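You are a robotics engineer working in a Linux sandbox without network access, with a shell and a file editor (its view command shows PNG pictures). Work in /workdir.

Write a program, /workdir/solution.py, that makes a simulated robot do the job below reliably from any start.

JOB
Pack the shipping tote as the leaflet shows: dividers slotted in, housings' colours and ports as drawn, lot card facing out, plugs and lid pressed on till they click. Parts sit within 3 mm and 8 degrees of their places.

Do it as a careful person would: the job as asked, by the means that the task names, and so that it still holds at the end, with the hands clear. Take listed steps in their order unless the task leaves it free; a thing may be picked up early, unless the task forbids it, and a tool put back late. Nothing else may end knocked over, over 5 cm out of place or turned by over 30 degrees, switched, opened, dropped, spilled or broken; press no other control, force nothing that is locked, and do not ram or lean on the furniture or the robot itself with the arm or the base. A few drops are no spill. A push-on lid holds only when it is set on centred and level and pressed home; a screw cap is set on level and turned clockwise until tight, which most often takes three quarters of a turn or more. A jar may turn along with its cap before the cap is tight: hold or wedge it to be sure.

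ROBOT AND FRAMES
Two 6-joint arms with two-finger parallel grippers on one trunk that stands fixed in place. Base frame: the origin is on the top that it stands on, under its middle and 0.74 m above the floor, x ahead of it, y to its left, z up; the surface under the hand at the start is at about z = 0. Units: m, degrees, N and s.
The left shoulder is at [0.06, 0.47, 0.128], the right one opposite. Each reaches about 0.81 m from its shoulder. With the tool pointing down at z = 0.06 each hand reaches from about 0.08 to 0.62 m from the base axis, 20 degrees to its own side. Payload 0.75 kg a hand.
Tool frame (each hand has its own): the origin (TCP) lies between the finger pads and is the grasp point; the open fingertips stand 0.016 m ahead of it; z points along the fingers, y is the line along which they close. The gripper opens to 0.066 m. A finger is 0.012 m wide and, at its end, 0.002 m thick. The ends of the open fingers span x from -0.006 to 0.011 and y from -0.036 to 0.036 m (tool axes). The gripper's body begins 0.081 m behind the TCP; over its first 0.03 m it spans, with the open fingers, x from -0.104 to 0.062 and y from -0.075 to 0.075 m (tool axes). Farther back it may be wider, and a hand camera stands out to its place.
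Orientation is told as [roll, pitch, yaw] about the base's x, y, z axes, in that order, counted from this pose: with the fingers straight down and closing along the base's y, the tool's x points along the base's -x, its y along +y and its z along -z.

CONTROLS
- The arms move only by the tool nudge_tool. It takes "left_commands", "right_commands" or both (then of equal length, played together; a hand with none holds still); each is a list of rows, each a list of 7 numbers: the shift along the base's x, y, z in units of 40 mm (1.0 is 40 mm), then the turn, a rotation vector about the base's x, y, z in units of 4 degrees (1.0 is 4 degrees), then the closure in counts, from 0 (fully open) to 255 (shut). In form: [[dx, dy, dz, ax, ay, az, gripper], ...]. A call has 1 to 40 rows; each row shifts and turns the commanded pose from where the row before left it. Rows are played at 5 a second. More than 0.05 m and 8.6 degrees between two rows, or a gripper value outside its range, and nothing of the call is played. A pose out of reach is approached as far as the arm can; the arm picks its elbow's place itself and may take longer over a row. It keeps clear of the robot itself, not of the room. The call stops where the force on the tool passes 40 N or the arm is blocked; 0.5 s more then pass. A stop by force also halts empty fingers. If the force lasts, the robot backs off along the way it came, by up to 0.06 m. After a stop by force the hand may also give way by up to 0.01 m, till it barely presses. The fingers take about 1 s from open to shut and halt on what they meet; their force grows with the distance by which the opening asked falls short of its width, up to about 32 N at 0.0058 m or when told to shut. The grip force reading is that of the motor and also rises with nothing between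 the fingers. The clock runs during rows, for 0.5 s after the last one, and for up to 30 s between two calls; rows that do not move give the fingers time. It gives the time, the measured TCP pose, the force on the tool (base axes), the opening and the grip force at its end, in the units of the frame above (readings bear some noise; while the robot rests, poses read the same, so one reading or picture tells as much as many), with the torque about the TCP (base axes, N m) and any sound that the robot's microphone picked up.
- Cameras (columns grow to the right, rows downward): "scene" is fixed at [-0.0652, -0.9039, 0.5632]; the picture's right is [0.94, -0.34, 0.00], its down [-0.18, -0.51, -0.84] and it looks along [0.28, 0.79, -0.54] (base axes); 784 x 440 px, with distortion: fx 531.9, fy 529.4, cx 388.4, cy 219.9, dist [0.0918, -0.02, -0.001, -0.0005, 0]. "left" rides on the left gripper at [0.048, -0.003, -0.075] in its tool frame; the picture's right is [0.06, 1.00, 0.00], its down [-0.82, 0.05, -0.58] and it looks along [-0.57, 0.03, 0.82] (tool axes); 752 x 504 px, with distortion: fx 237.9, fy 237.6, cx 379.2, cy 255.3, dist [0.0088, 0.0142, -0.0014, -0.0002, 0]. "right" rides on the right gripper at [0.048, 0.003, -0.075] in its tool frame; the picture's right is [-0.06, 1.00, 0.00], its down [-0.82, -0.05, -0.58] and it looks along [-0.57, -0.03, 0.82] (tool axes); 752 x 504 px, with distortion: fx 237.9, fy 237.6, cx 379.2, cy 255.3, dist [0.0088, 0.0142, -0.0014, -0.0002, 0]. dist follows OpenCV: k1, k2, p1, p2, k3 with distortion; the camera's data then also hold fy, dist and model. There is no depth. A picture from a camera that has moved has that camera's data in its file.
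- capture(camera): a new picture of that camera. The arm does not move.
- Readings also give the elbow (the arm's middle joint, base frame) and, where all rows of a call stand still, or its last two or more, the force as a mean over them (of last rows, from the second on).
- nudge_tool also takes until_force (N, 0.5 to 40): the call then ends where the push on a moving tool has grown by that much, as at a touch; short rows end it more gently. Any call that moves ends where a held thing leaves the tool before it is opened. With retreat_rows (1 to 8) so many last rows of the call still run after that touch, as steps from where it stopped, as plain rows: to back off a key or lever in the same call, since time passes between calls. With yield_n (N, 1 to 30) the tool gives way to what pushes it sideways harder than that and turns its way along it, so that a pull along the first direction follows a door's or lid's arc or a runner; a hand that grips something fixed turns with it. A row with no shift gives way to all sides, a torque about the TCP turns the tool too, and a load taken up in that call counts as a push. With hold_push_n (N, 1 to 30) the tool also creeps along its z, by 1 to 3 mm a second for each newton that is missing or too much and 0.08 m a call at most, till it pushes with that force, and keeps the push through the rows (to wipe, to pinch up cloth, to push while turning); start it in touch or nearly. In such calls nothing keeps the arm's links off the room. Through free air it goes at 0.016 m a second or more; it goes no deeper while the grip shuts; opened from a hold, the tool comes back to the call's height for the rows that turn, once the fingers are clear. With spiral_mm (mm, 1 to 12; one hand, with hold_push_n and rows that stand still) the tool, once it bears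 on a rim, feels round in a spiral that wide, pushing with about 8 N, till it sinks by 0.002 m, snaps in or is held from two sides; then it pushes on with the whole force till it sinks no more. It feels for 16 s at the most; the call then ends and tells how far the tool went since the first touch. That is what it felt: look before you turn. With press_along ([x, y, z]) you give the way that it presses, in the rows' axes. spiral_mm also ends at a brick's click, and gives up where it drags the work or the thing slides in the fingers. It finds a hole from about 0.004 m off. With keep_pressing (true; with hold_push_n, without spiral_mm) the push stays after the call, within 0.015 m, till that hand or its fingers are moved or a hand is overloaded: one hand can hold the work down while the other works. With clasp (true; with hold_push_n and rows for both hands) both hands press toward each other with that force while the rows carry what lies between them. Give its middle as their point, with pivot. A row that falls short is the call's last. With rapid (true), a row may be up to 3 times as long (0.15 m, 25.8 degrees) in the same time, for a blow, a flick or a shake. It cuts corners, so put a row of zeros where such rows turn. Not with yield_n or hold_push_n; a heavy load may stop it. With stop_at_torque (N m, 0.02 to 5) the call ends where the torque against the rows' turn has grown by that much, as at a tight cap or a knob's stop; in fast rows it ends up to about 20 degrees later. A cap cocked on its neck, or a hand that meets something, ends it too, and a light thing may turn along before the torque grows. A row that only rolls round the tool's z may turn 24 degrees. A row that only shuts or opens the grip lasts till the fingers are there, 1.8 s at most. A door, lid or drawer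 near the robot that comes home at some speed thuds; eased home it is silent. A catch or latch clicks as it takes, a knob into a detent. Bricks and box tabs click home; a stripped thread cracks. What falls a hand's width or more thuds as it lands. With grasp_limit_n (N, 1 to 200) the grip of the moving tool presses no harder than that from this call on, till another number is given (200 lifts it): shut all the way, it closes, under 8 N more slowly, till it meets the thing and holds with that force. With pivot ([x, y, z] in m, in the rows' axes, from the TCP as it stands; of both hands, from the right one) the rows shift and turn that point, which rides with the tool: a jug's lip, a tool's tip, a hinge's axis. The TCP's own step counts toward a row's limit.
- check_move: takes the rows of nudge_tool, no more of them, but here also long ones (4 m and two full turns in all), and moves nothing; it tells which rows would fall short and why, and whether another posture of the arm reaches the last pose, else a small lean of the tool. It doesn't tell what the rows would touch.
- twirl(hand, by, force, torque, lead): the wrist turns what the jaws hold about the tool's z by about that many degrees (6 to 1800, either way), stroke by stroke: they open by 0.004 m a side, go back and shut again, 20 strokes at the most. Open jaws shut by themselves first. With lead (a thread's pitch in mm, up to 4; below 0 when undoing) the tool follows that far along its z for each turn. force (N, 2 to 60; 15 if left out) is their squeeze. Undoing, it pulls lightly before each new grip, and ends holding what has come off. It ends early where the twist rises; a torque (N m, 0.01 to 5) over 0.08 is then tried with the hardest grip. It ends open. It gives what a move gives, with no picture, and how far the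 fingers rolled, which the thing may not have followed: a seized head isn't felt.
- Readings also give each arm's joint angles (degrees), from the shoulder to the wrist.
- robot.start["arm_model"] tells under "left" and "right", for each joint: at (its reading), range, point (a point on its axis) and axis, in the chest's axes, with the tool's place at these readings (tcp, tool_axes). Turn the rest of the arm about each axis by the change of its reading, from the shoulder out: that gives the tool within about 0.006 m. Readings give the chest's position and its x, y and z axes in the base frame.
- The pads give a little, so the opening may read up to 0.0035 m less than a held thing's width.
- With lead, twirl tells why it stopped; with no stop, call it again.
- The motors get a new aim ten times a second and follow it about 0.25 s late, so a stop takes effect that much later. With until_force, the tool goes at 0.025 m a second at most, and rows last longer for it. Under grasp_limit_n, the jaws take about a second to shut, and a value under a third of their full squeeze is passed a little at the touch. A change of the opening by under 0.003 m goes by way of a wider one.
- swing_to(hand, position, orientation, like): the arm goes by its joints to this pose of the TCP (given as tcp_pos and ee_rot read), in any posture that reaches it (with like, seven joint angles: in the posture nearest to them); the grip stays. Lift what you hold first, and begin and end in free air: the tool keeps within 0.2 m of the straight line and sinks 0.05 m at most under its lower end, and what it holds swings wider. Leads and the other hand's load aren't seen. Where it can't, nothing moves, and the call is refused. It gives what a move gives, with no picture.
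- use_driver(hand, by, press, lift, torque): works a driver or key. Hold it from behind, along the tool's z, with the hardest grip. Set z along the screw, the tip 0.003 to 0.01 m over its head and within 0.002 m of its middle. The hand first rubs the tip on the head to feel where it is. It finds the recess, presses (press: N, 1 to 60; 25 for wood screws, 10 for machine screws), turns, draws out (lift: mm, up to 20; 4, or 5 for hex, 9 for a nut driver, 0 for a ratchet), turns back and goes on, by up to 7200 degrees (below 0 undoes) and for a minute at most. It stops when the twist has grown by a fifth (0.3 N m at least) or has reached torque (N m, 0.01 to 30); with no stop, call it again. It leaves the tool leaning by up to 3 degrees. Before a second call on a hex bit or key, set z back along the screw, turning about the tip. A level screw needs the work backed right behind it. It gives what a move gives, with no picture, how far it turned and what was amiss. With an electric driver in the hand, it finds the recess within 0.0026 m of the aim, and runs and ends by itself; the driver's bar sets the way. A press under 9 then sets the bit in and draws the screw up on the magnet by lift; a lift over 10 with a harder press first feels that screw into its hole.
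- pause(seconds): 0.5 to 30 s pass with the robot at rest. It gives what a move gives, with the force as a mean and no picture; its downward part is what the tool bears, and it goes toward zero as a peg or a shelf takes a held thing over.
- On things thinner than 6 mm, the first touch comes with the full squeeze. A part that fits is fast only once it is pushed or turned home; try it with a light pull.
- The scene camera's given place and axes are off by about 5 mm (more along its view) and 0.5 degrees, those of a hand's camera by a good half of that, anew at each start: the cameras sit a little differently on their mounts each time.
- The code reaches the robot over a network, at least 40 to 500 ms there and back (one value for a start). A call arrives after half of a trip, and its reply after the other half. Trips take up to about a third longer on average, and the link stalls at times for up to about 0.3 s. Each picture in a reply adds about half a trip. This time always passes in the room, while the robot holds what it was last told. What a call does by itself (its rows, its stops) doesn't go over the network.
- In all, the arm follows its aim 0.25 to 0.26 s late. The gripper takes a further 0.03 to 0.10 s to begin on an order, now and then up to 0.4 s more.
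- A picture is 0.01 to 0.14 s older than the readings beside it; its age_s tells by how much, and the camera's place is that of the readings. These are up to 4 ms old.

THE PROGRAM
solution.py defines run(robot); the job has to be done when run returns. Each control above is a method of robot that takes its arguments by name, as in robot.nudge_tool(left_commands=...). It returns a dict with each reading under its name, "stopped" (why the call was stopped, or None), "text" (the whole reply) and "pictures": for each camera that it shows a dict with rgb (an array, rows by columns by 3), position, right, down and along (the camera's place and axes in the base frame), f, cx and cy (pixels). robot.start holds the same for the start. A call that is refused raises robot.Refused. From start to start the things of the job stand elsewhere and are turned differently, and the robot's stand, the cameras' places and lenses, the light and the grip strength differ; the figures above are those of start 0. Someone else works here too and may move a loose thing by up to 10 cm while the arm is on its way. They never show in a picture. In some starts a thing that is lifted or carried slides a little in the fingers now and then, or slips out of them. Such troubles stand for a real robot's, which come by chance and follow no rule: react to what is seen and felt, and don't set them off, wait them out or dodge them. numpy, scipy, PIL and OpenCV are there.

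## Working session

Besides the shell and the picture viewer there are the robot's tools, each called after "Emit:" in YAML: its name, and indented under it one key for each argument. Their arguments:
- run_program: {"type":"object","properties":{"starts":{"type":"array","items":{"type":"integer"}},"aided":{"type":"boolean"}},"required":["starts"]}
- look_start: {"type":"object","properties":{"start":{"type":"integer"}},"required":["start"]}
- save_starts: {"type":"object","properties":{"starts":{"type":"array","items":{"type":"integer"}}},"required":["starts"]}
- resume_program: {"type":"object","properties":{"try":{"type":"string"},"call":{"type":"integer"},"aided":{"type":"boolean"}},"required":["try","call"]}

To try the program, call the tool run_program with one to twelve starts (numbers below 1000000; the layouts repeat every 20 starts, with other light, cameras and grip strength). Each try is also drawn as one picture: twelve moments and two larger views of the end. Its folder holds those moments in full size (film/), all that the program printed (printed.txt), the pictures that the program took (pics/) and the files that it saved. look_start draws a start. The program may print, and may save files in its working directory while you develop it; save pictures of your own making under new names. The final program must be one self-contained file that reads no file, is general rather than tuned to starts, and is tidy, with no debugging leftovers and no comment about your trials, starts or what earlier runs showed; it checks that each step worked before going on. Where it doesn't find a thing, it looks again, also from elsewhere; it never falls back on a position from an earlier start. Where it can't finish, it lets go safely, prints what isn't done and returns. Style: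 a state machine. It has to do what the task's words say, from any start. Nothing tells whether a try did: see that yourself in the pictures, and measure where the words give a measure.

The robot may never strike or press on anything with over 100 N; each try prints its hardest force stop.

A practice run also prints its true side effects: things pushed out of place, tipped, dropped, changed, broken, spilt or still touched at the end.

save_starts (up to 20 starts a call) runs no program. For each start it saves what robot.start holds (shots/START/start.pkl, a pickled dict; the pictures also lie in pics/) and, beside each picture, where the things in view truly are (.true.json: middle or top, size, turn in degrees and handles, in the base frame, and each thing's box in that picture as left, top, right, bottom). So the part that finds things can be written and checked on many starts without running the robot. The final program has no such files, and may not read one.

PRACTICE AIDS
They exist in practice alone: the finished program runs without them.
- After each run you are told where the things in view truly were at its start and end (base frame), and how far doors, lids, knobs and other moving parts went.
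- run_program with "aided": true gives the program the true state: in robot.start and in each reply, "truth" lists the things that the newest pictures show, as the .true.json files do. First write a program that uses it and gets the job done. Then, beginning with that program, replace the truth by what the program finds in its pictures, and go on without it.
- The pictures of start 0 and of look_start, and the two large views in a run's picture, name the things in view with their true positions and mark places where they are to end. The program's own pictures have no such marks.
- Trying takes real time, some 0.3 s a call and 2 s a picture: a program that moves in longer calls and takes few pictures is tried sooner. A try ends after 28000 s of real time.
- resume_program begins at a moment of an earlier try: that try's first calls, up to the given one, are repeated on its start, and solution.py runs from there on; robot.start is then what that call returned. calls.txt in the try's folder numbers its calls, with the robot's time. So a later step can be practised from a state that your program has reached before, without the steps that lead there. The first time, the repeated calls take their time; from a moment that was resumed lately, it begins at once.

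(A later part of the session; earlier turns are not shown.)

View /workdir/v/m.png

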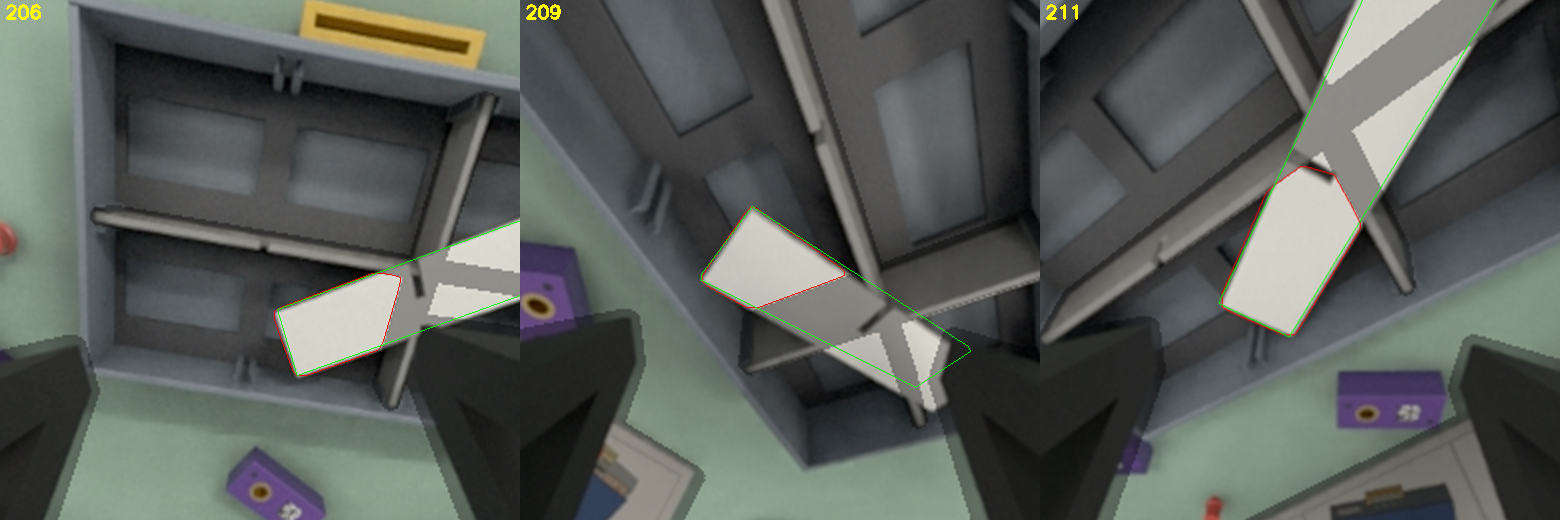

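```bash
cd /workdir && sed -n 1,175p src/30_vision.py
```

```text
# -------------------------------------------------------------------- vision

OPPONENT = np.float32([[0.3, 0.59, 0.11], [0.7, -0.7, 0], [0.35, 0.35, -0.7]]).T


@dataclass
class Fit:
    """A shape found in a picture, with the share and number of edge points that agree.

    Weakest is that share among the points that place it along its worst axis.
    """
    pose: np.ndarray
    covariance: np.ndarray
    share: float = 0.0
    count: int = 0
    weakest: float = 0.0

    def good(self, share=0.55, count=12):
        return self.share >= share and self.count >= count and self.weakest >= 0.7 * share


def rectangle(points):
    """The pose, length and width of the smallest rectangle on the table under points."""
    (x, y), sides, angle = cv2.minAreaRect(np.float32(points[:, :2] / MM))
    yaw = (angle + 90 * (sides[1] > sides[0])) * DEG
    return standing(x * MM, y * MM, yaw), max(sides) * MM, min(sides) * MM


class View:
    """A picture of a hand camera, with its colours classed and the camera's pose."""
    SHAPE_DOUBT = 0.5 * MM

    def __init__(self, picture, pose, table_colour=None):
        self.focal = np.array([picture["f"], picture.get("fy", picture["f"])])
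        self.centre = np.array([picture["cx"], picture["cy"]])
        self.distortion = np.array(picture.get("dist", np.zeros(5)), float)
        self.pose = pose
        rgb = np.asarray(picture["rgb"], np.float32)
        self.size = np.array(rgb.shape[1::-1])
        self.free = np.ones(rgb.shape[:2], np.uint8)
        self.blue = rgb[..., 2]
        self.image = cv2.GaussianBlur(rgb, (0, 0), 0.6) @ OPPONENT
        self.table_colour = (125, 143, 117) if table_colour is None else table_colour
        self.classes = self._classify(cv2.GaussianBlur(rgb, (0, 0), 0.9) + 4)

    def _classify(self, rgb):
        """Colour classes as bits, with the table's green as the white balance."""
        red, blue = np.log(rgb[..., 0] / rgb[..., 1]), np.log(rgb[..., 2] / rgb[..., 1])
        table = (abs(red + 0.15) < 0.1) & (abs(blue + 0.22) < 0.11) & (rgb[..., 1] > 70)
        if table.mean() > 0.03:
            self.table_colour = np.median(rgb[table][::7], axis=0)
        red -= np.log(self.table_colour[0] / self.table_colour[1]) + 0.15
        blue -= np.log(self.table_colour[2] / self.table_colour[1]) + 0.22
        light = rgb.max(axis=2) / self.table_colour[1]
        lit = light > 0.22
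        table = (red + blue < -0.24) & (abs(red + 0.15) < 0.15) & (blue < -0.1) & lit
        neutral = ((abs(red) < 0.19) & (abs(blue + 0.04) < 0.21) | ~lit) & ~table
        tests = {
            TABLE: table,
            NEUTRAL: neutral,
            WHITE: neutral & (red - blue > 0.06) & (light > 0.5),
            RED: (red > 0.4) & (blue < 0.02) & (blue > -0.2 - 0.3 * red) & lit,
            ORANGE: (red > 0.41) & (blue < -0.6) & (blue < -0.2 - 0.5 * red) & lit,
            PURPLE: (red > 0.0) & (blue > 0.2) & lit,
            YELLOW: (abs(red - 0.25) < 0.16) & (blue < -0.62) & lit,
            BLUE: (red < np.where(light > 0.8, -0.02, -0.17)) & (blue > 0.2) & lit,
            WOOD: (abs(red - 0.25) < 0.2) & (abs(blue + 0.4) < 0.22) & lit,
            DARK: light < 0.55,
            GREEN: (red < -0.35) & (blue < 0) & lit,
        }
        classes = np.full(light.shape, ANY, np.uint16)
        for bit, test in tests.items():
            classes[test] |= bit
        return classes

    @property
    def eye(self):
        return self.pose[:3, 3]

    def project(self, points):
        """Pixels of points in the base frame; far outside if they are out of sight."""
        seen = (points - self.eye) @ self.pose[:3, :3]
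        flat = seen[..., :2] / np.maximum(seen[..., 2:], 0.002)
        x, y = np.clip(flat[..., 0], -2, 2), np.clip(flat[..., 1], -2, 2)
        k1, k2, p1, p2, k3 = self.distortion
        r = np.minimum(x * x + y * y, 4)
        skew = np.stack([2 * p1 * x * y + p2 * (r + 2 * x * x),
                         p1 * (r + 2 * y * y) + 2 * p2 * x * y], axis=-1)
        radial = 1 + r * (k1 + r * (k2 + r * k3))
        return (flat * radial[..., None] + skew) * self.focal + self.centre

    def rays(self, pixels):
        flat = (np.array(pixels, float).reshape(-1, 1, 2) - self.centre) / self.focal
        flat = cv2.undistortPoints(flat, np.eye(3), self.distortion).reshape(-1, 2)
        return unit(np.c_[flat, np.ones(len(flat))]) @ self.pose[:3, :3].T

    def locate(self, pixels, height):
        """Where the rays through pixels come down to a height."""
        rays = self.rays(pixels)
        return self.eye + rays * ((height - self.eye[2]) / np.minimum(rays[:, 2], -1e-3))[:, None]

    def cover(self, points, margin=4):
        """Marks the convex hull of points in the base frame as hidden."""
        ahead = (points - self.eye) @ self.pose[:3, 2] - 0.02
        if ahead.max() > 0:
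            cuts = [a + (b - a) * front / (front - back) for (a, front), (b, back)
                    in product(zip(points, ahead), repeat=2) if front > 0 >= back]
            points = np.vstack([points[ahead > 0], *cuts])
            hull = cv2.convexHull(np.clip(self.project(points), -9000, 9000).astype(np.int32))
            cv2.fillConvexPoly(self.free, hull, 0)
            cv2.polylines(self.free, [hull], True, 0, 2 * margin)

    def without(self, colour):
        """The same view, with the broad patches of a colour marked as hidden."""
        cores = cv2.erode((self.classes & colour > 0).astype(np.uint8), np.ones((21, 21), np.uint8))
        view = copy(self)
        view.free = self.free & ~cv2.dilate(cores, np.ones((27, 27), np.uint8))
        return view

    def _at(self, image, pixels):
        index = np.clip(np.rint(pixels), 0, self.size - 1).astype(int)
        return image[index[..., 1], index[..., 0]]

    def shows(self, pixels, border=4):
        inside = ((pixels > border) & (pixels < self.size - 1 - border)).all(-1)
        return inside & (self._at(self.free, pixels) > 0)

    def share(self, points, colour):
        """The share of the points in sight that have a colour; 0 if few are in sight."""
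        pixels = self.project(points)
        shown = self.shows(pixels)
        if shown.mean() < 0.25:
            return 0.0
        return float((self._at(self.classes, pixels[shown]) & colour > 0).mean())

    def contrast(self, mark, pose):
        """How plainly a mark shows, from -1 to 1; None if it would not be in sight."""
        pixels = self.project(apply(pose, np.stack([mark.dark, mark.light])))
        shown = self.shows(pixels)
        if (unit(apply(inverse(pose), self.eye) - mark.dark[0]) @ mark.normal < 0.25
                or shown.mean(1).min() < 0.5):
            return None
        if mark.colour:
            return np.subtract(*(self._at(self.classes, pixels) & mark.colour > 0).mean(1))
        dark, light = (self._at(self.blue, pixels) * shown).sum(1) / shown.sum(1)
        return (light - dark) / (light + dark + 10)

    def blobs(self, colour, least, opened=1, closed=1):
        """The pixels of each patch of a colour, with threads and gaps of so many pixels gone."""
        mask = (self.classes & colour > 0).astype(np.uint8) & self.free
        for kind, size in ((cv2.MORPH_CLOSE, closed), (cv2.MORPH_OPEN, opened)):
            mask = cv2.morphologyEx(mask, kind, np.ones((size, size), np.uint8))
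        count, labels, stats, _ = cv2.connectedComponentsWithStats(mask)
        for label in range(1, count):
            left, top, width, height, area = stats[label]
            if area >= least:
                inside = labels[top:top + height, left:left + width] == label
                yield np.argwhere(inside)[:, ::-1] + (left, top)

    def footprint(self, pixels, height):
        """The pose, length and width of the rectangle round a patch that lies at a height."""
        outline = cv2.convexHull(pixels.astype(np.int32))[:, 0]
        return rectangle(self.locate(outline, height))

    def overlap(self, pixels, points):
        """How well, from 0 to 1, the hull of a patch and that of points cover each other."""
        square = np.array(list(product((-2, 2), repeat=2)))
        a, b = (cv2.convexHull((p[:, None] + square).reshape(-1, 2).astype(np.float32))
                for p in (pixels, np.clip(self.project(points), -9000, 9000)))
        both = max(cv2.intersectConvexConvex(a, b)[0], 0)
        return both / (cv2.contourArea(a) + cv2.contourArea(b) - both)

    def search(self, block, colour, pose, covariance, rim=0.006, rounds=7):
        """The pose near a guess at which a block's outline best encloses a colour."""
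        votes = np.where(self.classes & colour > 0, 1.0, -1.0) * self.free
```

```bash
cd /workdir && sed -n 1,72p src/88_handler.py; grep -n "DIVIDER\|def divider\|def plate" -A0 src/20_shapes.py
```

```text
# ------------------------------------------------------------------ handling

@dataclass(eq=False)
class Place:
    """A part's pose in the tote, how far above that it first may touch, and its push.

    A divider passes the rim turned by its skew, which gives both its ends room. A housing
    goes in with a lean away from the wall, which gives the finger room; it is a plug's carrier.
    """
    shape: Shape
    pose: np.ndarray
    entry: float
    push: float
    clicks: bool = False
    skew: float = 0.0
    lean: float = 0.0
    carrier: "Place" = None

    def target(self, tote):
        return tote @ self.pose @ turn_x(self.lean)


PURPLE_ROW, ORANGE_ROW = (
    [Place(shape, shift(x, side * 0.033, 0.004), 0.005, 3, lean=side * 2.5 * DEG)
     for x in (-0.076, 0.0, 0.076)] for shape, side in ((PURPLE_HOUSING, 1), (ORANGE_HOUSING, -1)))
STEPS = (
    [Place(LONG_DIVIDER, shift(z=0.009), 0.032, 6, skew=14 * DEG)],
    [Place(SHORT_DIVIDER, standing(x, 0, 90 * DEG, 0.009), 0.032, 6, skew=22 * DEG)
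     for x in (-0.038, 0.038)],
    PURPLE_ROW,
    ORANGE_ROW,
    [Place(PLUG, carrier.pose @ shift(*PORT - PLUG_STEM * UP), 0.006, 13, clicks=True, carrier=carrier)
     for carrier in PURPLE_ROW + ORANGE_ROW],
    [Place(CARD, shift(0, -0.0802, 0.008), 0.012, 4)],
    [Place(LID, shift(z=0.043), 0.007, 22, clicks=True)],
)


def squared(pose, grip):
    """A part's pose in tool axes, once the pads have centred and squared it."""
    between = pose @ grip.frame
    axis = between[:3, 1] * np.sign(between[1, 1])
    return shift(y=-between[1, 3]) @ turned_about(pose, between[:3, 3], np.cross(axis, (0, 1, 0)))


def nearest_alike(shape, pose, wanted):
    return min(shape.alike(pose), key=lambda alike: length(difference(alike, wanted)[3:]))


class Handler:
    """Picks parts up, carries them and sets them in, measuring before each touch."""

    def __init__(self, scene, planner):
        self.scene, self.planner = scene, planner

    def measure(self, arm, view, part, mm):
        """Fits a loose part anew; tells if it is still there, and turned as it was."""
        settled = part.corners[:, 2].min() < 3 * MM and abs(part.pose[2, :3]).max() > 0.995
        lean = 0.3 if settled else 3
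        doubt = (on_table(part.pose, mm, mm, 0.5 if settled or part.upright else 1.5, lean)
                 + self.scene.calibration.doubt(arm.name, arm.q, part.pose))
        screens = [solid for solid in self.scene.obstacles(but=part)
                   if nearby([solid], part.middle, 0.1)]
        fit = resting_match(view, part, doubt, screens)
        shown = contrast(view, Thing(part.shape, fit.pose))
        if fit.good() and (shown is None or shown > (FAINT if part.shape.twins == 1 else -FAINT)):
            part.pose = fit.pose
            return True
        self.scene.forget(part)
        self.scene.notice(view)
220:def plate(name, size, mark, tops, sides, depth=7, colour=WHITE, twins=2):
--
288:LONG_DIVIDER = plate("long divider", (222, 3, 32), notches((-38, 38), (19, 29)),
--
290:SHORT_DIVIDER = plate("short divider", (126, 3, 32), notches([0], (3, 13)), (19, -19), (15, 45))
--
296:PARTS = (LONG_DIVIDER, SHORT_DIVIDER, CARD, PURPLE_HOUSING, ORANGE_HOUSING, PLUG, LID)
```

```bash
cd /workdir && python3 - <<'E'
from ed import *
sub('70','''        """The largest patch of a shape's colour near a spot that no known thing explains."""
''','''        """The largest patch of a shape's colour near a spot, less what known things explain."""
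''','''        patches = [pixels for pixels in view.blobs(shape.colour, 40, opened=3, closed=3)
                   if length(view.locate(pixels.mean(0), 0.025)[0, :2] - spot[:2]) < radius]
        return max(patches, key=len, default=None)
''','''        pieces = sorted(view.blobs(shape.colour, 40, opened=3, closed=3), key=len, reverse=True)
        for largest in pieces:
            if length(view.locate(largest.mean(0), 0.025)[0, :2] - spot[:2]) < radius:
                return np.vstack([largest] + [
                    piece for piece in pieces if 0.1 * len(largest) < len(piece) < len(largest)
                    and view.joins(shape.colour, largest, piece)])
        return None
''')
sub('30','''    def footprint(self''','''    def joins(self, colour, one, other):
        """Whether a colour runs straight from one patch to another, covered or not."""
        between = np.linspace(one.mean(0), other.mean(0), 40)
        return (self._at(self.classes, between) & colour > 0).mean() > 0.8

    def footprint(self''')
E
python3 build.py -
cat > dev/k10.py <<'E'
# k10 RUN n,n,n : redo examine on recorded views with the present source
import sys;sys.path.insert(0,'/workdir/dev')
from rp import *
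import core as C
ims=[];lab=[]
for arg in sys.argv[1:]:
    run,ns=arg.split(':');ns=[int(x) for x in ns.split(',')]
    m=loadrun(run);m.KEEP=lambda k:k in ns
    S=[];sp=m.Scene.stray_patch
    def g(s,view,shape,spot,radius):
        if view.n in ns:
            v=m.copy(view);v.free=view.free.copy();S.append((v,shape,spot,radius,list(s.loose)))
        return sp(s,view,shape,spot,radius)
    m.Scene.stray_patch=g
    p=replay(m,run,max(ns));sc=p.scene
    src=open('/workdir/dev/core.py').read()
    import inspect,textwrap
    for cls,names in (('View',['joins']),('Scene',['stray_patch']),('Silhouette',['__init__','misses']),(None,['posed','descended','faced','contrast'])):
        for nm in names:
            d={};exec(textwrap.dedent(inspect.getsource(getattr(getattr(C,cls) if cls else C,nm))),m.__dict__,d);setattr(getattr(m,cls) if cls else m,nm,d[nm])
    sig=[]
    for v,shape,spot,radius,loose in S:
        sc.loose=loose;r=sc.stray_patch(v,shape,spot,radius)
        if r is not None: sig.append((v,r))
    t=m.posed(shape,sig,sc.obstacles())
    print(arg,t and (np.rint(t.middle*1e3),np.degrees(m.heading(t.pose)).round(),t.pose[2,:3].round(2),t.unsure),truth(recs(run),ns[-1],shape.name.split()[0 if 'div' in shape.name else -1],ymax=1))
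    for v,r in sig:
        im=show(m,v,[],1.5)
        cv2.polylines(im,[cv2.convexHull((r*1.5).astype(np.int32))],True,(0,0,255),1)
        if t is not None: cv2.polylines(im,[cv2.convexHull((v.project(t.corners)*1.5).astype(np.int32))],True,(0,255,0),1)
        ims.append(cv2.getRectSubPix(im,(400,400),tuple((r.mean(0)*1.5).tolist())));lab.append(str(v.n))
mont(ims,3,'/workdir/v/m.png',1,lab)
E
rm -f v/m.png; python3 dev/k10.py 029_start46:206,209,211 029_start48:405,408,410 029_start48:414,416,418
```

```text
029_start46:206,209,211 (array([294.,  56.,  44.]), np.float64(107.0), array([-0., -1., -0.]), True) short [284  64  25] y-12 t0 z[ 9 41] | short [293  59  43] y-72 t90 z[41 44]
029_start48:405,408,410 (array([241., 117.,  45.]), np.float64(120.0), array([ 0. , -1. ,  0.2]), np.False_) short [259 113  25] y0 t0 z[ 9 41] | short [240 121  46] y-60 t84 z[38 53]
029_start48:414,416,418 (array([242., 116.,  46.]), np.float64(120.0), array([ 0.1, -1. ,  0.1]), np.False_) short [259 113  25] y0 t0 z[ 9 41] | short [240 121  46] y-60 t84 z[38 53]
```

View /workdir/v/m.png

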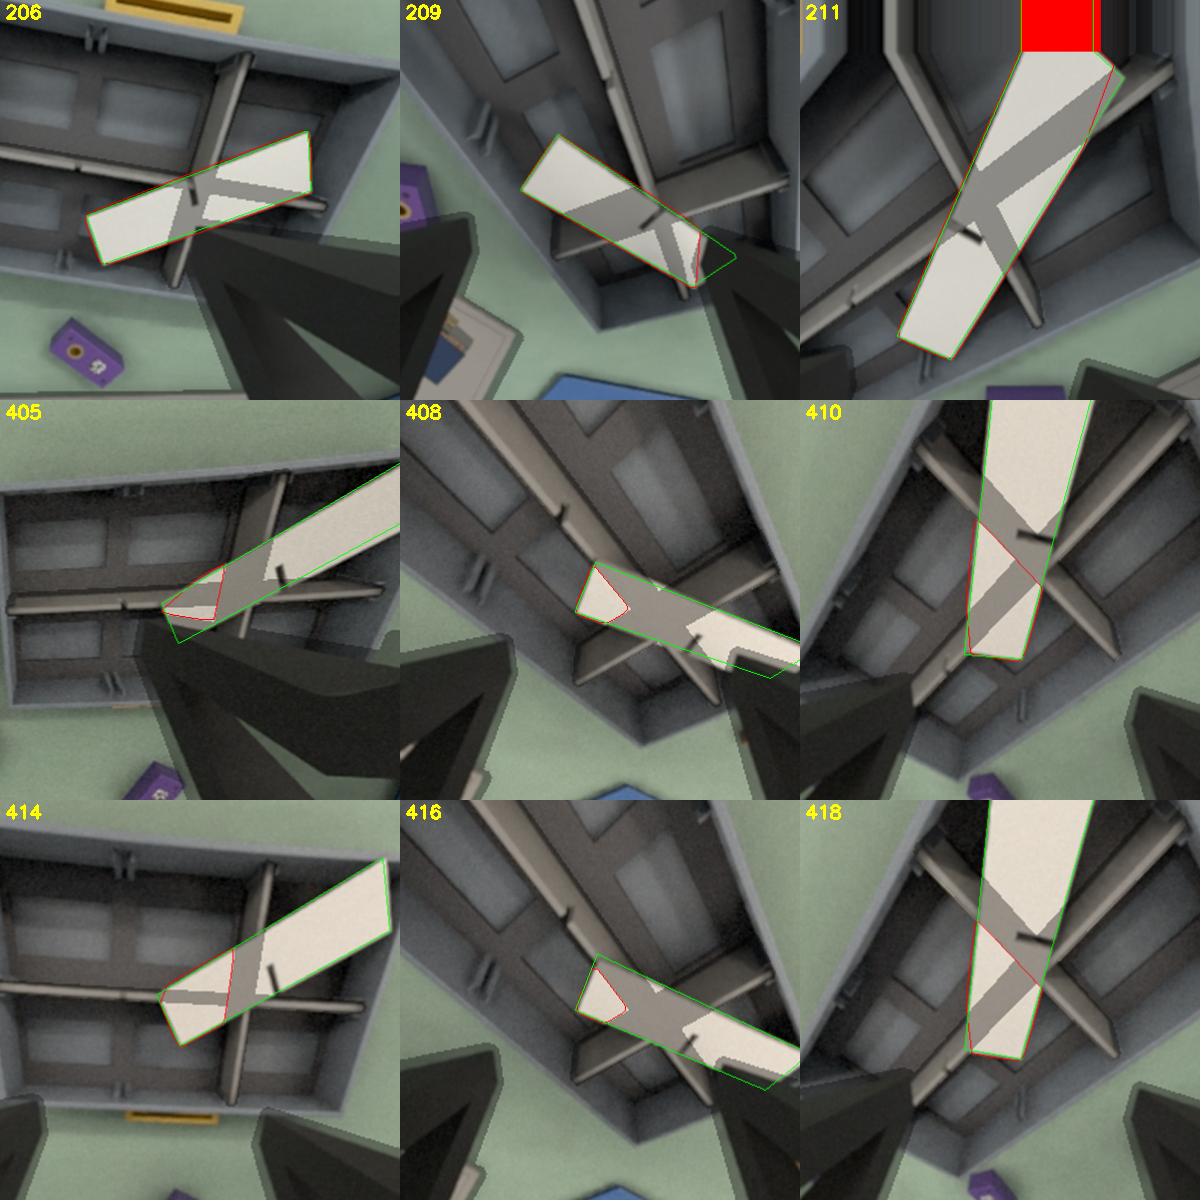

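```bash
cd /workdir && python3 - <<'E'
from ed import *
cut('70','    def stray_patch(','    def remember(','''    def unexplained(self, view, colour):
        """The same view, with the known things of a colour marked as hidden."""
        view = copy(view)
        view.free = view.free.copy()
        self.cover_fixtures(view)
        for thing in self.loose + [thing.within(self.tote) for thing in self.packed]:
            if thing.shape.colour & colour:
                view.cover(thing.corners, 2)
        return view

''')
cut('30','    def joins(','    def footprint(','''    def patch_near(self, colour, spot, radius):
        """The largest patch of a colour near a spot, with the pieces that a cover cuts off it."""
        def joined(one, other):
            between = np.linspace(one.mean(0), other.mean(0), 40)
            return one is other or (self._at(self.classes, between) & colour > 0).mean() > 0.8

        pieces = sorted(self.blobs(colour, 40, opened=3, closed=3), key=len, reverse=True)
        for main in pieces:
            if length(self.locate(main.mean(0), 0.025)[0, :2] - spot[:2]) < radius:
                return np.vstack([piece for piece in pieces
                                  if len(piece) > 0.1 * len(main) and joined(main, piece)])
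        return None

''')
sub('60','''    thing = Thing(shape, poses[0] @ shift(*-shape.body.middle))
    return faced([view for view, _ in sightings], thing) if miss < 0.9 else None
''','''    return Thing(shape, poses[0] @ shift(*-shape.body.middle)) if miss < 0.9 else None
''')
sub('85','''        sightings = []
''','''        views, sightings = [], []
''','''                pixels = self.scene.stray_patch(view, shape, spot, radius)
                if pixels is not None:
                    sightings.append((view, pixels))
''','''                rest = self.scene.unexplained(view, shape.colour)
                pixels = rest.patch_near(shape.colour, spot, radius)
                if pixels is not None:
                    views.append(view)
                    sightings.append((rest, pixels))
''','''            self.scene.remember(thing)
        return thing is not None''','''            self.scene.remember(faced(views, thing))
        return thing is not None''')
E
python3 build.py -; cat dev/x4.py | head -80; ./lg 029_start45 210 300 170 | grep -v "remember \(purp\|oran\|plug\)" | head -50;  python3 dev/tr.py 029_start45 210 400 short tote | head; python3 dev/tr.py 029_start48 60 280 long tote | head -5
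```

```text
def rel(s,arm):
    "held part relative to its place, tote axes"
    p=G['p']
    if not arm.held or not p.leg.final: return ''
    t=nearest_alike(p.place.shape,p.target,p.leg.target);d=difference(arm.tool@arm.held.pose,t);R=p.scene.tote[:3,:3].T
    return np.r_[R@d[:3],R@d[3:]]*U
def _play(s,r,aims,**k):
    if _sy._getframe(2).f_code.co_name=='push': k='push'
    x=rel(None,s)
    if len(x) and length(x[:2])<15: log('    at',x,'F',s.force,'w%.1f'%(s.opening*1e3),k or '')
hook(Arm,'_play',_play)
def _fl(tag):
    def f(s,r,*a,**k):
        fit,g=G['fit'];log('  ',tag,*[x.name for x in a if isinstance(x,Arm)][-1:],'%.2f %d'%(fit.share,fit.count),as_step(inverse(g)@fit.pose)*U,'' if r else 'FAIL')
    return f
hook(Handler,'measure',_fl('measure'));hook(Handler,'measure_held',_fl('held'));hook(Handler,'measure_packed',_fl('packed'));hook(Packer,'verify',lambda s,r,pl,*a:log('CHECK',r,len(pl)));hook(Packer,'sits',lambda s,r,pl,v:r or log('   notsits',pl.shape.name,pl.pose[:2,3]*1e3));hook(Handler,'seat',lambda s,r,*a,**k:log('  SEAT',r,k))
hook(Surveyor,'examine',lambda s,r,sh,spot,*a:log('EXAMINE',spot*1e3,r and desc(s.scene.loose[-1])))
hook(Scene,'remember',lambda s,r,t:G['p'].prepared and log('   remember',desc(t),'unsure'*bool(t.unsure)))
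hook(Arm,'grip',lambda s,r,o:o==0 and log('   grip %.1f'%(s.opening*1e3)))
def _ch(p,r):
    l=p.leg
    if r is State.DRAG: log('NOTE drag',(l.target-l.source)[:2,3]*1e3)
    if r is State.CHOOSE: log('NOTE noplan')
    if r is State.PICK: log('CHOOSE t=%d'%G['r'].t,desc(p.part),p.place.pose[:2,3]*1e3,l.arm.name,'cost %.1f'%l.cost,'lean %d'%(np.arccos(-(l.target@l.grasp)[2,2]*.999999)/DEG+.5),'' if l.final else 'RELAY','PASS' if l.taker else '')
hook(Packer,'carry',lambda p,r:log('NOTE carry',r.name,p.leg.arm.name[0],'%.1f'%p.leg.cost))
hook(Packer,'choose',_ch)
hook(Packer,'prepare',lambda p,r:log(*map(desc,p.scene.loose+p.scene.wood+[p.scene.leaflet])))
_bm=best_match
def best_match(v,t,*a):
    r=_bm(v,t,*a);G['fit']=(r,t.pose);return r
import builtins as _b
def print(*a,**k):
    if k: _b.print(*a,**k)
    else:
        log('PRINT',*a)
        if not a[0].split()[0].endswith(':') and type(G['r']).__name__!='Replay': _b.print(a[0][:70])
def main(robot):
    p=G['p']=Packer(robot);p.run()
hook(Handler,'observe',lambda s,r,*a:r or log('NOTE unobserved'))
hook(Handler,'read_card',lambda s,r,*a:log('NOTE read'))
_whm=wood_has_moved
def wood_has_moved(b,a):
    r=_whm(b,a);log('NOTE wood' if r else '   wood',*['%d:%.2f'%(len(p),b.share(a.locate(p[::9],WOOD_HEIGHT),TABLE)) for p in a.blobs(WOOD,5000,opened=5,closed=15)]);return r
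210 grip 31.0
213 NOTE drop 0.7
214 PRINT hand_over: the short divider slipped out of the fingers
215 grip 0.0
217 tote left 0.99 363 [ 0.7 -0.2 -0.2 0. -0. -0.1]
220 tote right 0.94 271 [ 1. -0.7 0.5 -0.1 -0.1 0.1]
222 tote right 0.90 424 [ 1.6 -0.2 1. 0.1 -0.2 -0. ]
224 tote right 0.90 420 [ 0.4 -0.3 0.1 0. -0.1 -0. ]
224 EXAMINE [ 169.7 -120.6 95.7] False
227 tote left 0.99 323 [-0.6 0. 0.4 -0. 0.1 0. ]
229 tote left 0.90 316 [-0.7 -0.4 -0.1 0. 0.1 -0. ]
231 tote left 0.94 345 [-0.2 -0.5 0.1 -0.1 -0. -0. ]
233 tote left 0.98 366 [-0.1 -0.2 0.2 -0.1 -0. 0. ]
233 EXAMINE [276.2 65.3 0. ] False
236 tote right 0.94 314 [-0. 0.3 -0. -0. 0. -0. ]
239 tote left 0.93 262 [-0.7 0.3 0.1 0.1 0.1 0.1]
239 remember lid(477,403,7 y147) 
241 tote left FAIL 0.00 0
241 remember lid(509,379,8 y147) 
243 tote left 1.00 59 [-1.3 -0.3 1.8 -0. 0.2 -0. ]
243 remember lid(475,403,7 y147) 
245 tote left FAIL 0.00 0
245 remember lid(474,402,8 y147) 
247 tote left FAIL 0.00 0
249 tote left FAIL 0.00 0
251 tote left 0.99 212 [ 0.1 0.8 -0. 0. -0. -0. ]
254 tote right FAIL 0.00 0
256 tote right FAIL 0.00 0
258 tote left 1.00 254 [-0.2 0.3 0. 0. 0. 0. ]
260 tote left 0.97 138 [-0.8 0. 0.8 0. 0.1 0. ]
260 remember lid(474,402,8 y147) 
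260 remember lot (159,316,25 y107) unsure
262 tote right FAIL 0.00 0
264 tote right FAIL 0.00 0
266 tote right FAIL 0.00 0
268 tote right FAIL 0.00 0
270 tote right FAIL 0.00 0
272 tote right FAIL 0.00 0
274 tote right FAIL 0.00 0
276 tote right FAIL 0.00 0
278 tote right FAIL 0.00 0
280 tote right 0.93 71 [-1.7 1.4 -1.9 0.1 0.2 0.1]
282 tote right FAIL 0.00 0
282 EXAMINE [ 533.3 -300. ] False
284 tote right FAIL 0.00 0
286 tote right FAIL 0.00 0
288 tote right FAIL 0.00 0
290 tote right FAIL 0.00 0
292 tote right FAIL 0.00 0
294 tote right FAIL 0.75 334
217 shipping [284  65  25] y95 t0 z[ 0 50] | short [272 103  25] y5 t0 z[ 9 41] | short [61 29  2] y100 t90 z[0 3]
64 shipping [267  75  25] y90 t0 z[ 0 50] | long [291 226  43] y-74 t94 z[14 71]
107 shipping [267  75  25] y90 t0 z[ 0 50] | long [291 226  43] y-74 t94 z[14 71] | tote [529 382  14] y6 t0 z[ 0 28]
121 shipping [267  75  25] y90 t0 z[ 0 50] | long [291 226  43] y-74 t94 z[14 71]
127 shipping [267  75  25] y90 t0 z[ 0 50] | long [291 226  43] y-74 t94 z[14 71] | tote [529 382  14] y6 t0 z[ 0 28]
131 shipping [267  75  25] y90 t0 z[ 0 50] | long [291 226  43] y-74 t94 z[14 71]
```

```bash
cd /workdir && ./lg 029_start45 380 430 170 | grep -v "remember \(purp\|oran\|plug\|lid\)\|tote" | head -30; ./lg 029_start45 430 800 170 | grep -v "remember \(purp\|oran\|plug\|lid\)\|tote" | head -30; ./calls 029_start45 394 404 short | cut -c1-220
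```

```text
382 EXAMINE [ 23. 570.6] False
388 EXAMINE [100.2 570.7] False
394 remember shor(393,193,233 y-175 FALLEN) unsure
394 EXAMINE [505.4 97.3] shor(393,193,233 y-175 FALLEN)
402 EXAMINE [393.7 193.3] False
402 PRINT choose: the left hand has no way back
525 remember lot (158,320,24 y107) unsure
680 remember lot (158,320,24 y107) unsure
696 EXAMINE [ 412.7 -325.7] False
701 EXAMINE [161.2 507.8] False
715 EXAMINE [362.1 71. ] False
721 EXAMINE [499.8 102. ] False
735 EXAMINE [322. 668.1] False
749 remember shor(285,-656,236 y94 FALLEN) unsure
749 EXAMINE [ 308.6 -614. ] shor(285,-656,236 y94 FALLEN)
756 EXAMINE [ 286. -656.8] False
758 EXAMINE [ 562.2 -211.8] False
762 EXAMINE [ 502.5 -305.4] False
774 EXAMINE [ 461.7 -321.2] False
786 EXAMINE [ 444.8 -636.8] False
792 EXAMINE [ 385.3 -675.7] False
800 EXAMINE [ -51.7 -580.8] False
395 l 6 448,124,190 w65.9 g0 F-2 272,103,25 y5 t0 
396 l 6 450,123,245 w65.9 g0 F-1 272,103,25 y5 t0 
397 l 24 392,262,191 w65.9 g0 F2 272,103,25 y5 t0 
399 l 20 305,192,180 w65.9 g0 F-1 272,103,25 y5 t0 
401 l 5 365,192,192 w65.9 g0 F-2 272,103,25 y5 t0 
403 l 10 286,61,272 w65.9 g0 F1 272,103,25 y5 t0 
```

```bash
cd /workdir && rm -f v/m.png; python3 - <<'E'
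import sys;sys.path.insert(0,'/workdir/dev')
from rp import *
ns=[220,222,236,390,392,394]
mont([pic('029_start45',n) for n in ns],3,'/workdir/v/m.png',0.65,[str(n) for n in ns])
E
```

```text
(no output)
```

View /workdir/v/m.png

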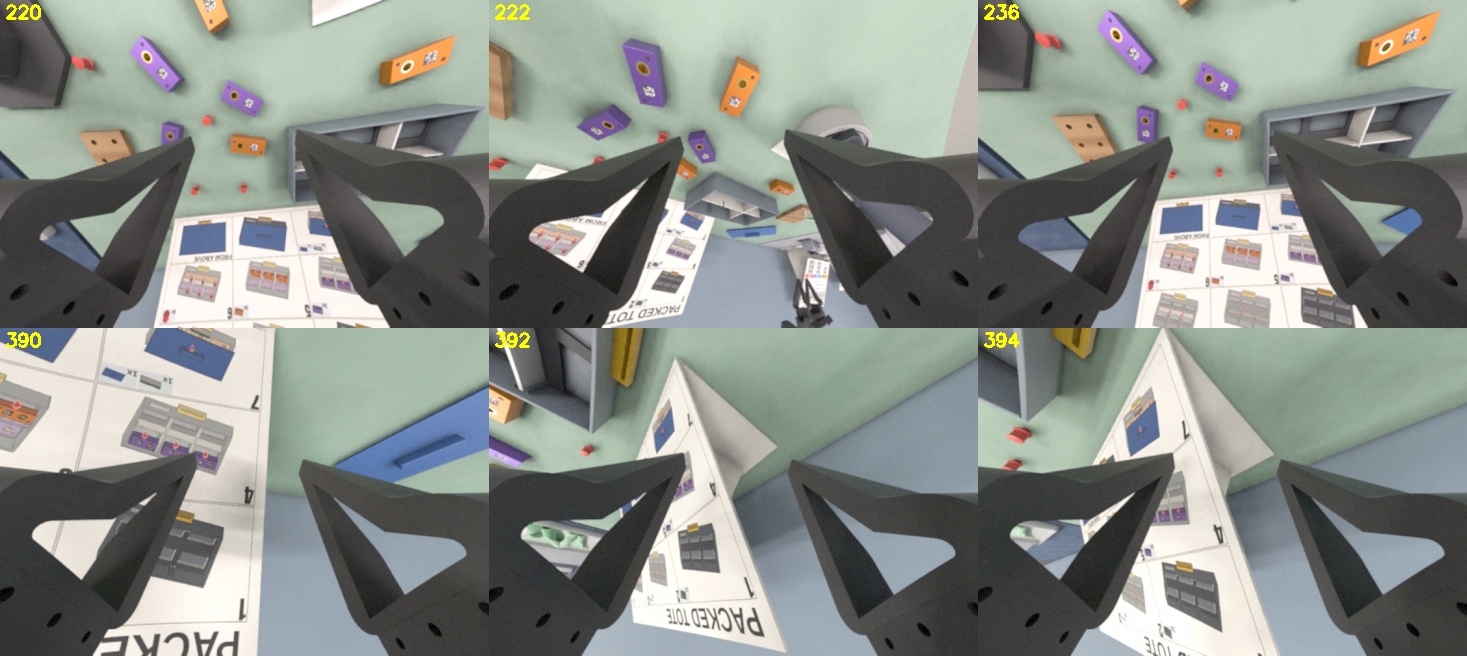

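```bash
cd /workdir && python3 - <<'E'
from ed import *
sub('70','''        self.filled = {}
''','''        self.filled, self.lost_at = {}, {}
''','''        self.loose = [old for old in self.loose if old is not thing]
''','''        self.loose = [old for old in self.loose if old is not thing]

    def lose(self, thing):
        """Forgets a thing, but for the spot where it last was."""
        self.forget(thing)
        self.lost_at[thing.shape] = thing.middle
        self.leads.append(([thing.shape], thing.middle))
''')
sub('88','''        self.scene.forget(part)
        self.scene.notice(view)
        self.scene.leads.append(([part.shape], part.middle))
''','''        self.scene.lose(part)
        self.scene.notice(view)
''')
sub('90','''                self.scene.leads.append(([arm.held.shape], arm.tool[:3, 3]))
''','','''        for thing in dropped:
''','''        for thing in dropped:
            self.scene.lose(thing)
''')
sub('60','''    return Thing(shape, poses[0] @ shift(*-shape.body.middle)) if miss < 0.9 else None
''','''    thing = Thing(shape, poses[0] @ shift(*-shape.body.middle))
    return thing if miss < 0.9 and thing.corners[:, 2].min() < 0.07 else None
''')
cut('85','    def _leads(','    def examine(','''    def _leads(self, shape):
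        """Where something was seen that might be a part of this shape, the likeliest first."""
        last = self.scene.lost_at.get(shape, self.scene.tote[:3, 3])
        spots = [spot for shapes, spot in self.scene.leads if shape in shapes
                 and all(thing.distance(spot) > 0.015 for thing in self.scene.loose)]
        return ([thing.middle for thing in self.scene.loose if thing.shape is shape]
                + sorted(spots, key=lambda spot: length(spot - last)))

''')
cut('85','    def search(',None,'''    def search(self, shape):
        """Follows up leads and goes over the table, from ever new angles, till it finds a part."""
        def look(spot):
            self.look_at(spot, **angles)
            for thing in [thing for thing in self.scene.loose if thing.shape is shape]:
                if not self.known(shape):
                    self.read_mark(thing)

        rounds = ((4, {"distance": 0.26 + shape.body.half[0] / 2}),
                  (8, {"elevations": (55, 65, 45), "distance": 0.24}),
                  (16, {"elevations": (65, 75, 55), "turn": 40 * DEG, "distance": 0.28}))
        for most, angles in rounds:
            self._visit(shape, look, islice(self._new_leads(shape), most))
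            self._visit(shape, lambda spot: self.examine_anew(shape, spot),
                        islice(self._new_leads(shape), most // 2))
            self._visit(shape, look, self.SPOTS)
        if not self.known(shape):
            self.examine_tote(shape)
        return bool(self.known(shape))

    def _new_leads(self, shape):
        """Each time the likeliest lead that is not near an earlier one."""
        seen = []
        while spots := [spot for spot in self._leads(shape)
                        if all(length((old - spot)[:2]) > 0.04 for old in seen)]:
            seen.append(spots[0])
            yield spots[0]

    def _visit(self, shape, look, spots):
        for spot in spots:
            if not self.known(shape):
                look(spot)
''')
sub('85','''    def examine_anew(self, part):
        for thing in list(self.scene.loose):
            if thing.shape is part.shape and thing.distance(part.middle) < 5 * MM:
                self.scene.forget(thing)
        self.examine(part.shape, part.middle, 0.06)
''','''    def examine_anew(self, shape, spot):
        for thing in list(self.scene.loose):
            if thing.shape is shape and thing.distance(spot) < 5 * MM:
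                self.scene.lose(thing)
        self.examine(shape, spot, 0.06)
''')
s=open(path('90')).read().replace('examine_anew(self.part)','examine_anew(self.part.shape, self.part.middle)');open(path('90'),'w').write(s)
E
python3 build.py -; sed -n '/^class Shape/,/^class Thing/p' src/20_shapes.py | head -40; grep -n "class Shape" -B1 src/20_shapes.py
python3 - <<'E'
from ed import *
sub('/workdir/dev/k10.py',"('View',['joins']),('Scene',['stray_patch'])","('View',['patch_near']),('Scene',['unexplained'])","""r=sc.stray_patch(v,shape,spot,radius)
        if r is not None: sig.append((v,r))
    t=m.posed(shape,sig,sc.obstacles())
""","""w=sc.unexplained(v,shape.colour);r=w.patch_near(shape.colour,spot,radius)
        if r is not None: sig.append((w,r));vs.append(v)
    t=m.posed(shape,sig,sc.obstacles());t=t and m.faced(vs,t)
""","    sig=[]\n","    sig=[];vs=[]\n")
E
./lg 029_start48 60 93 120;rm -f v/m.png; python3 dev/k10.py 029_start46:206,209,211 029_start48:66,68,70,72,74,76,78 029_start48:80,82,84,86,88,90,92
```

```text
class Shape:
    """A kind of thing. Its origin is the middle of its underside.

    It looks and fits the same in `twins` headings. Rests are the turns in which it
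    may lie on the table, upright first. It is righted by quarter turns about its `axle`.
    """
    name: str
    colour: int
    body: Block
    edges: np.ndarray
    solids: list
    grips: tuple = ()
    twins: int = 1
    rests: tuple = (np.eye(4),)
    mark: Mark = None
    axle: tuple = None

    def alike(self, pose):
        return [pose @ turn_z(2 * np.pi * k / self.twins) for k in range(self.twins)]

    def resting(self, place, turn):
        """Its pose when it lies, so turned, with its middle over a place."""
        corners = apply(turn, np.vstack([solid.corners for solid in self.solids]))
        return place @ shift(*-apply(turn, self.body.middle)[:2], -corners[:, 2].min()) @ turn


@dataclass(eq=False)
class Thing:
140-@dataclass(eq=False)
141:class Shape:
 60 NOTE drop 0.5
 61 PRINT insert: the long divider slipped out of the fingers
 62 grip 0.0
 64 tote left 0.89 327 [ 0.2 0. 0.3 -0. 0. -0.2]
 66 tote left 0.90 316 [-0. 0.1 0.2 -0. 0. 0.1]
 68 tote left FAIL 0.80 293
 70 tote left FAIL 0.77 307
 72 tote left 0.85 332 [-0.6 -0.6 0.4 0. 0.2 0.3]
 74 tote left 0.83 326 [ 0.2 -0.4 0.2 0. -0. -0. ]
 76 tote left 0.81 262 [-0.2 0.4 -0. -0. 0. -0.2]
 78 tote left 0.80 228 [ 0.3 0.1 0.3 -0. -0. 0.1]
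 78 EXAMINE [263. 87.2 85.2] False
 80 tote left 0.92 317 [ 0. 0.4 0.1 0. -0. -0.1]
 82 tote left 0.84 324 [-0.5 -0.8 -0.1 -0. 0.1 0. ]
 84 tote left FAIL 0.79 315
 86 tote left 0.87 335 [-1.9 -0.2 0.4 -0. 0.2 -0. ]
 88 tote left FAIL 0.75 156
 90 tote left FAIL 0.72 189
 92 tote left FAIL 0.72 293
 92 EXAMINE [258.7 72.2 0. ] False
029_start46:206,209,211 (array([294.,  56.,  44.]), np.float64(107.0), array([-0.,  1.,  0.]), np.False_) short [284  64  25] y-12 t0 z[ 9 41] | short [293  59  43] y-72 t90 z[41 44]
029_start48:66,68,70,72,74,76,78 None long [291 226  43] y-74 t94 z[14 71]
029_start48:80,82,84,86,88,90,92 None long [291 226  43] y-74 t94 z[14 71]
```

View /workdir/v/m.png

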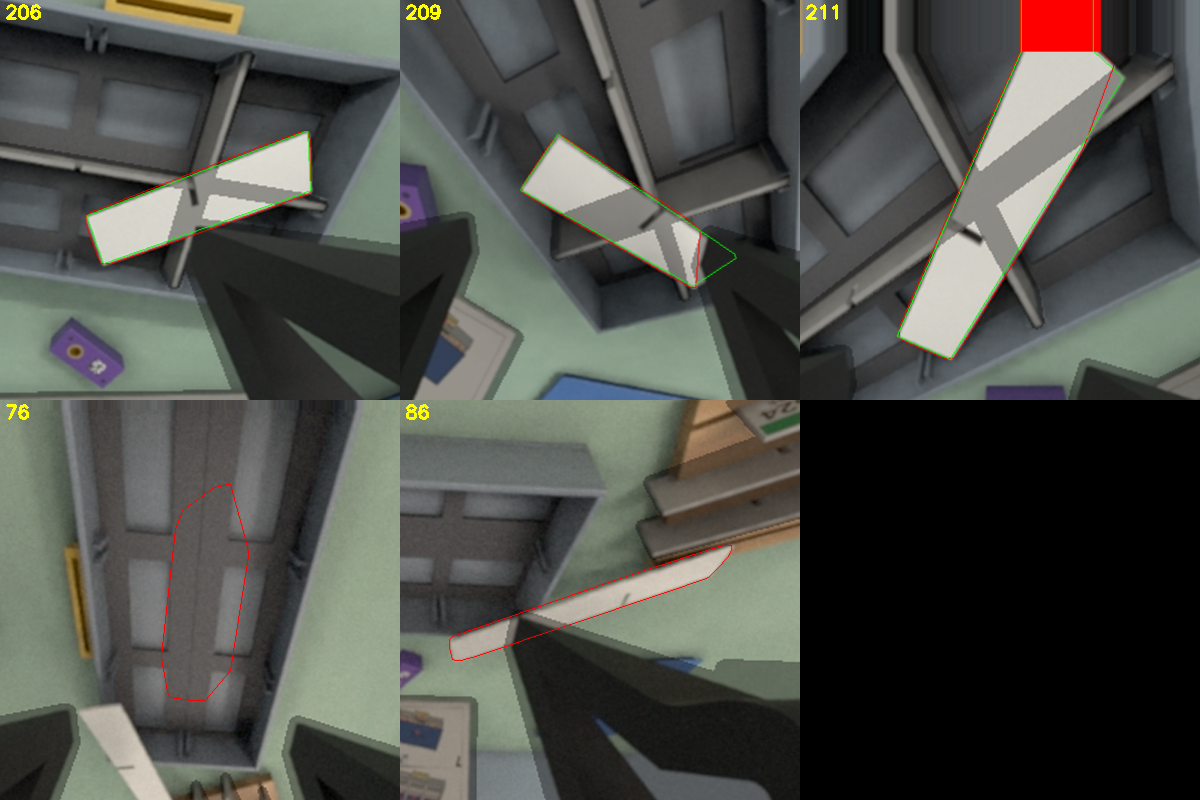

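```bash
cd /workdir && python3 - <<'E'
from ed import *
cut('30','    def patch_near(','    def footprint(','''    def patch_near(self, colour, spot, radius):
        """The boldest patch of a colour near a spot, with the pieces that a cover cuts off it."""
        def boldness(pixels):
            return (self._at(self.image, pixels)[:, 0] ** 3).sum()

        def joined(one, other):
            between = np.linspace(one.mean(0), other.mean(0), 40)
            return one is other or (self._at(self.classes, between) & colour > 0).mean() > 0.8

        pieces = sorted(self.blobs(colour, 40, opened=3, closed=3), key=boldness, reverse=True)
        for main in pieces:
            if length(self.locate(main[::5], 0.025)[:, :2] - spot[:2]).min() < radius:
                return np.vstack([piece for piece in pieces if joined(main, piece)
                                  and boldness(piece) > 0.1 * boldness(main)])
        return None

''')
sub('85','0.025)[0], 0.06','0.025)[0], 0.045','self.examine(shape, spot, 0.06)','self.examine(shape, spot, 0.05)')
E
python3 build.py -; rm -f v/m.png; python3 dev/k10.py 029_start48:66,68,70 029_start48:74,76,78  029_start48:405,408,410
```

```text
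029_start48:66,68,70 (array([292., 223.,  44.]), np.float64(-74.0), array([ 0.2, -1. , -0.1]), np.False_) long [291 226  43] y-74 t94 z[14 71]
029_start48:74,76,78 None long [291 226  43] y-74 t94 z[14 71]
029_start48:405,408,410 (array([241., 117.,  46.]), np.float64(120.0), array([ 0.1, -1. ,  0.1]), np.False_) short [259 113  25] y0 t0 z[ 9 41] | short [240 121  46] y-60 t84 z[38 53]
```

View /workdir/v/m.png

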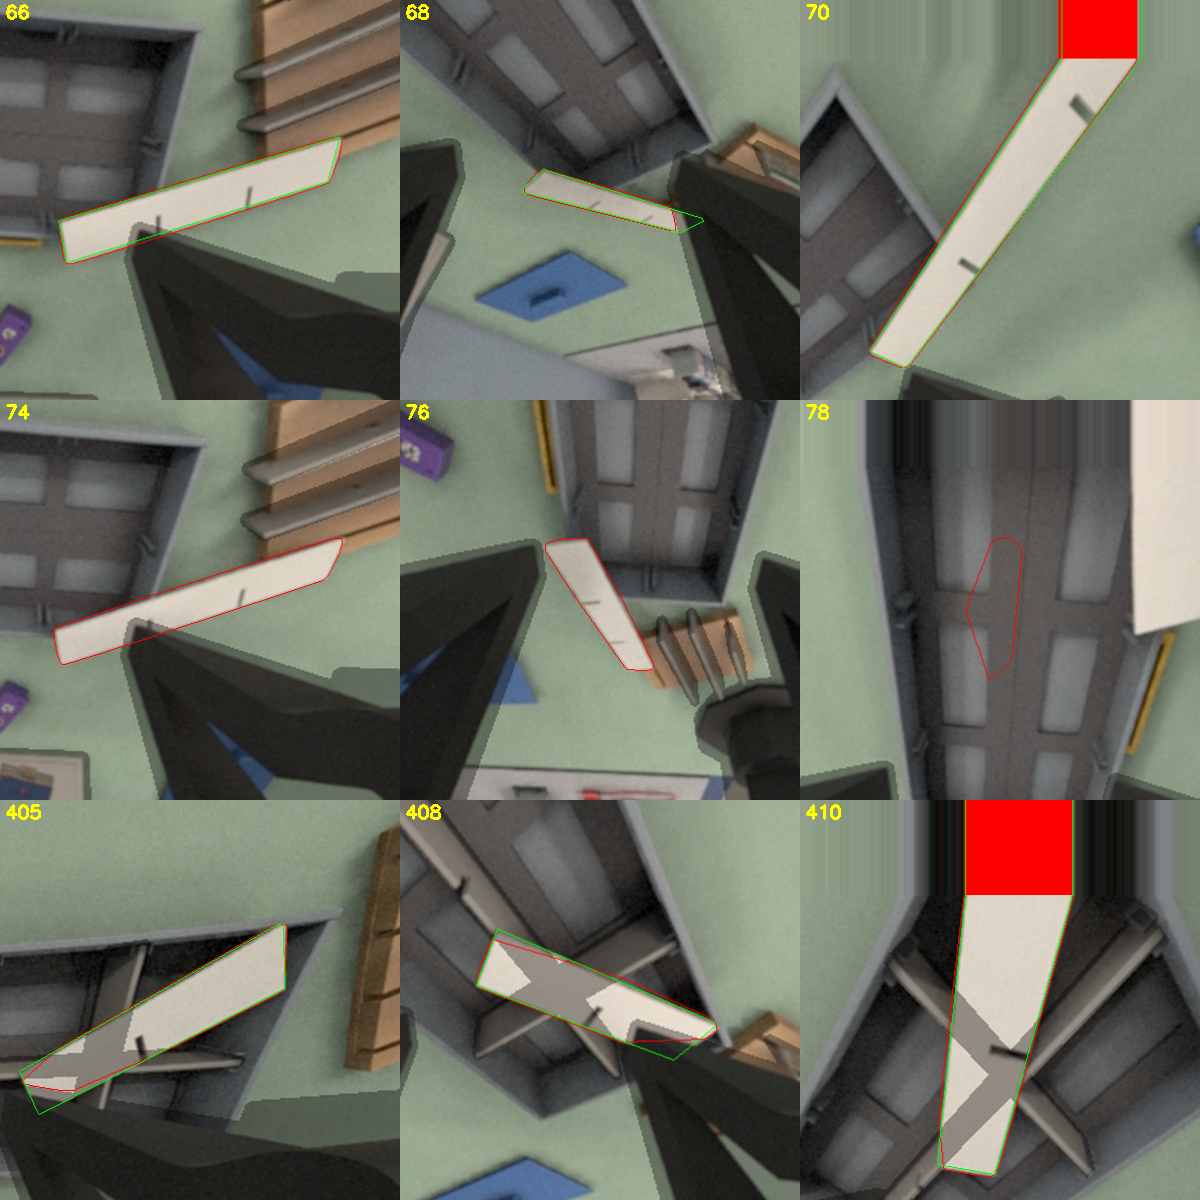

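```bash
cd /workdir && python3 build.py dev/wrap.py dev/x4.py dev/drop.py dev/c1.py && tail -5 runs/029_start45/solution.py | cut -c1-100; tail -3 solution.py
```

```text
Arm._play=_play2


WHICH=('divider','card');PROB=1;SPAN=(0.1,0.75);G['cap']=800
STEPS=STEPS[:2]+STEPS[5:6]

WHICH=('divider','card');PROB=1;SPAN=(0.1,0.75);G['cap']=800
STEPS=STEPS[:2]+STEPS[5:6]
```

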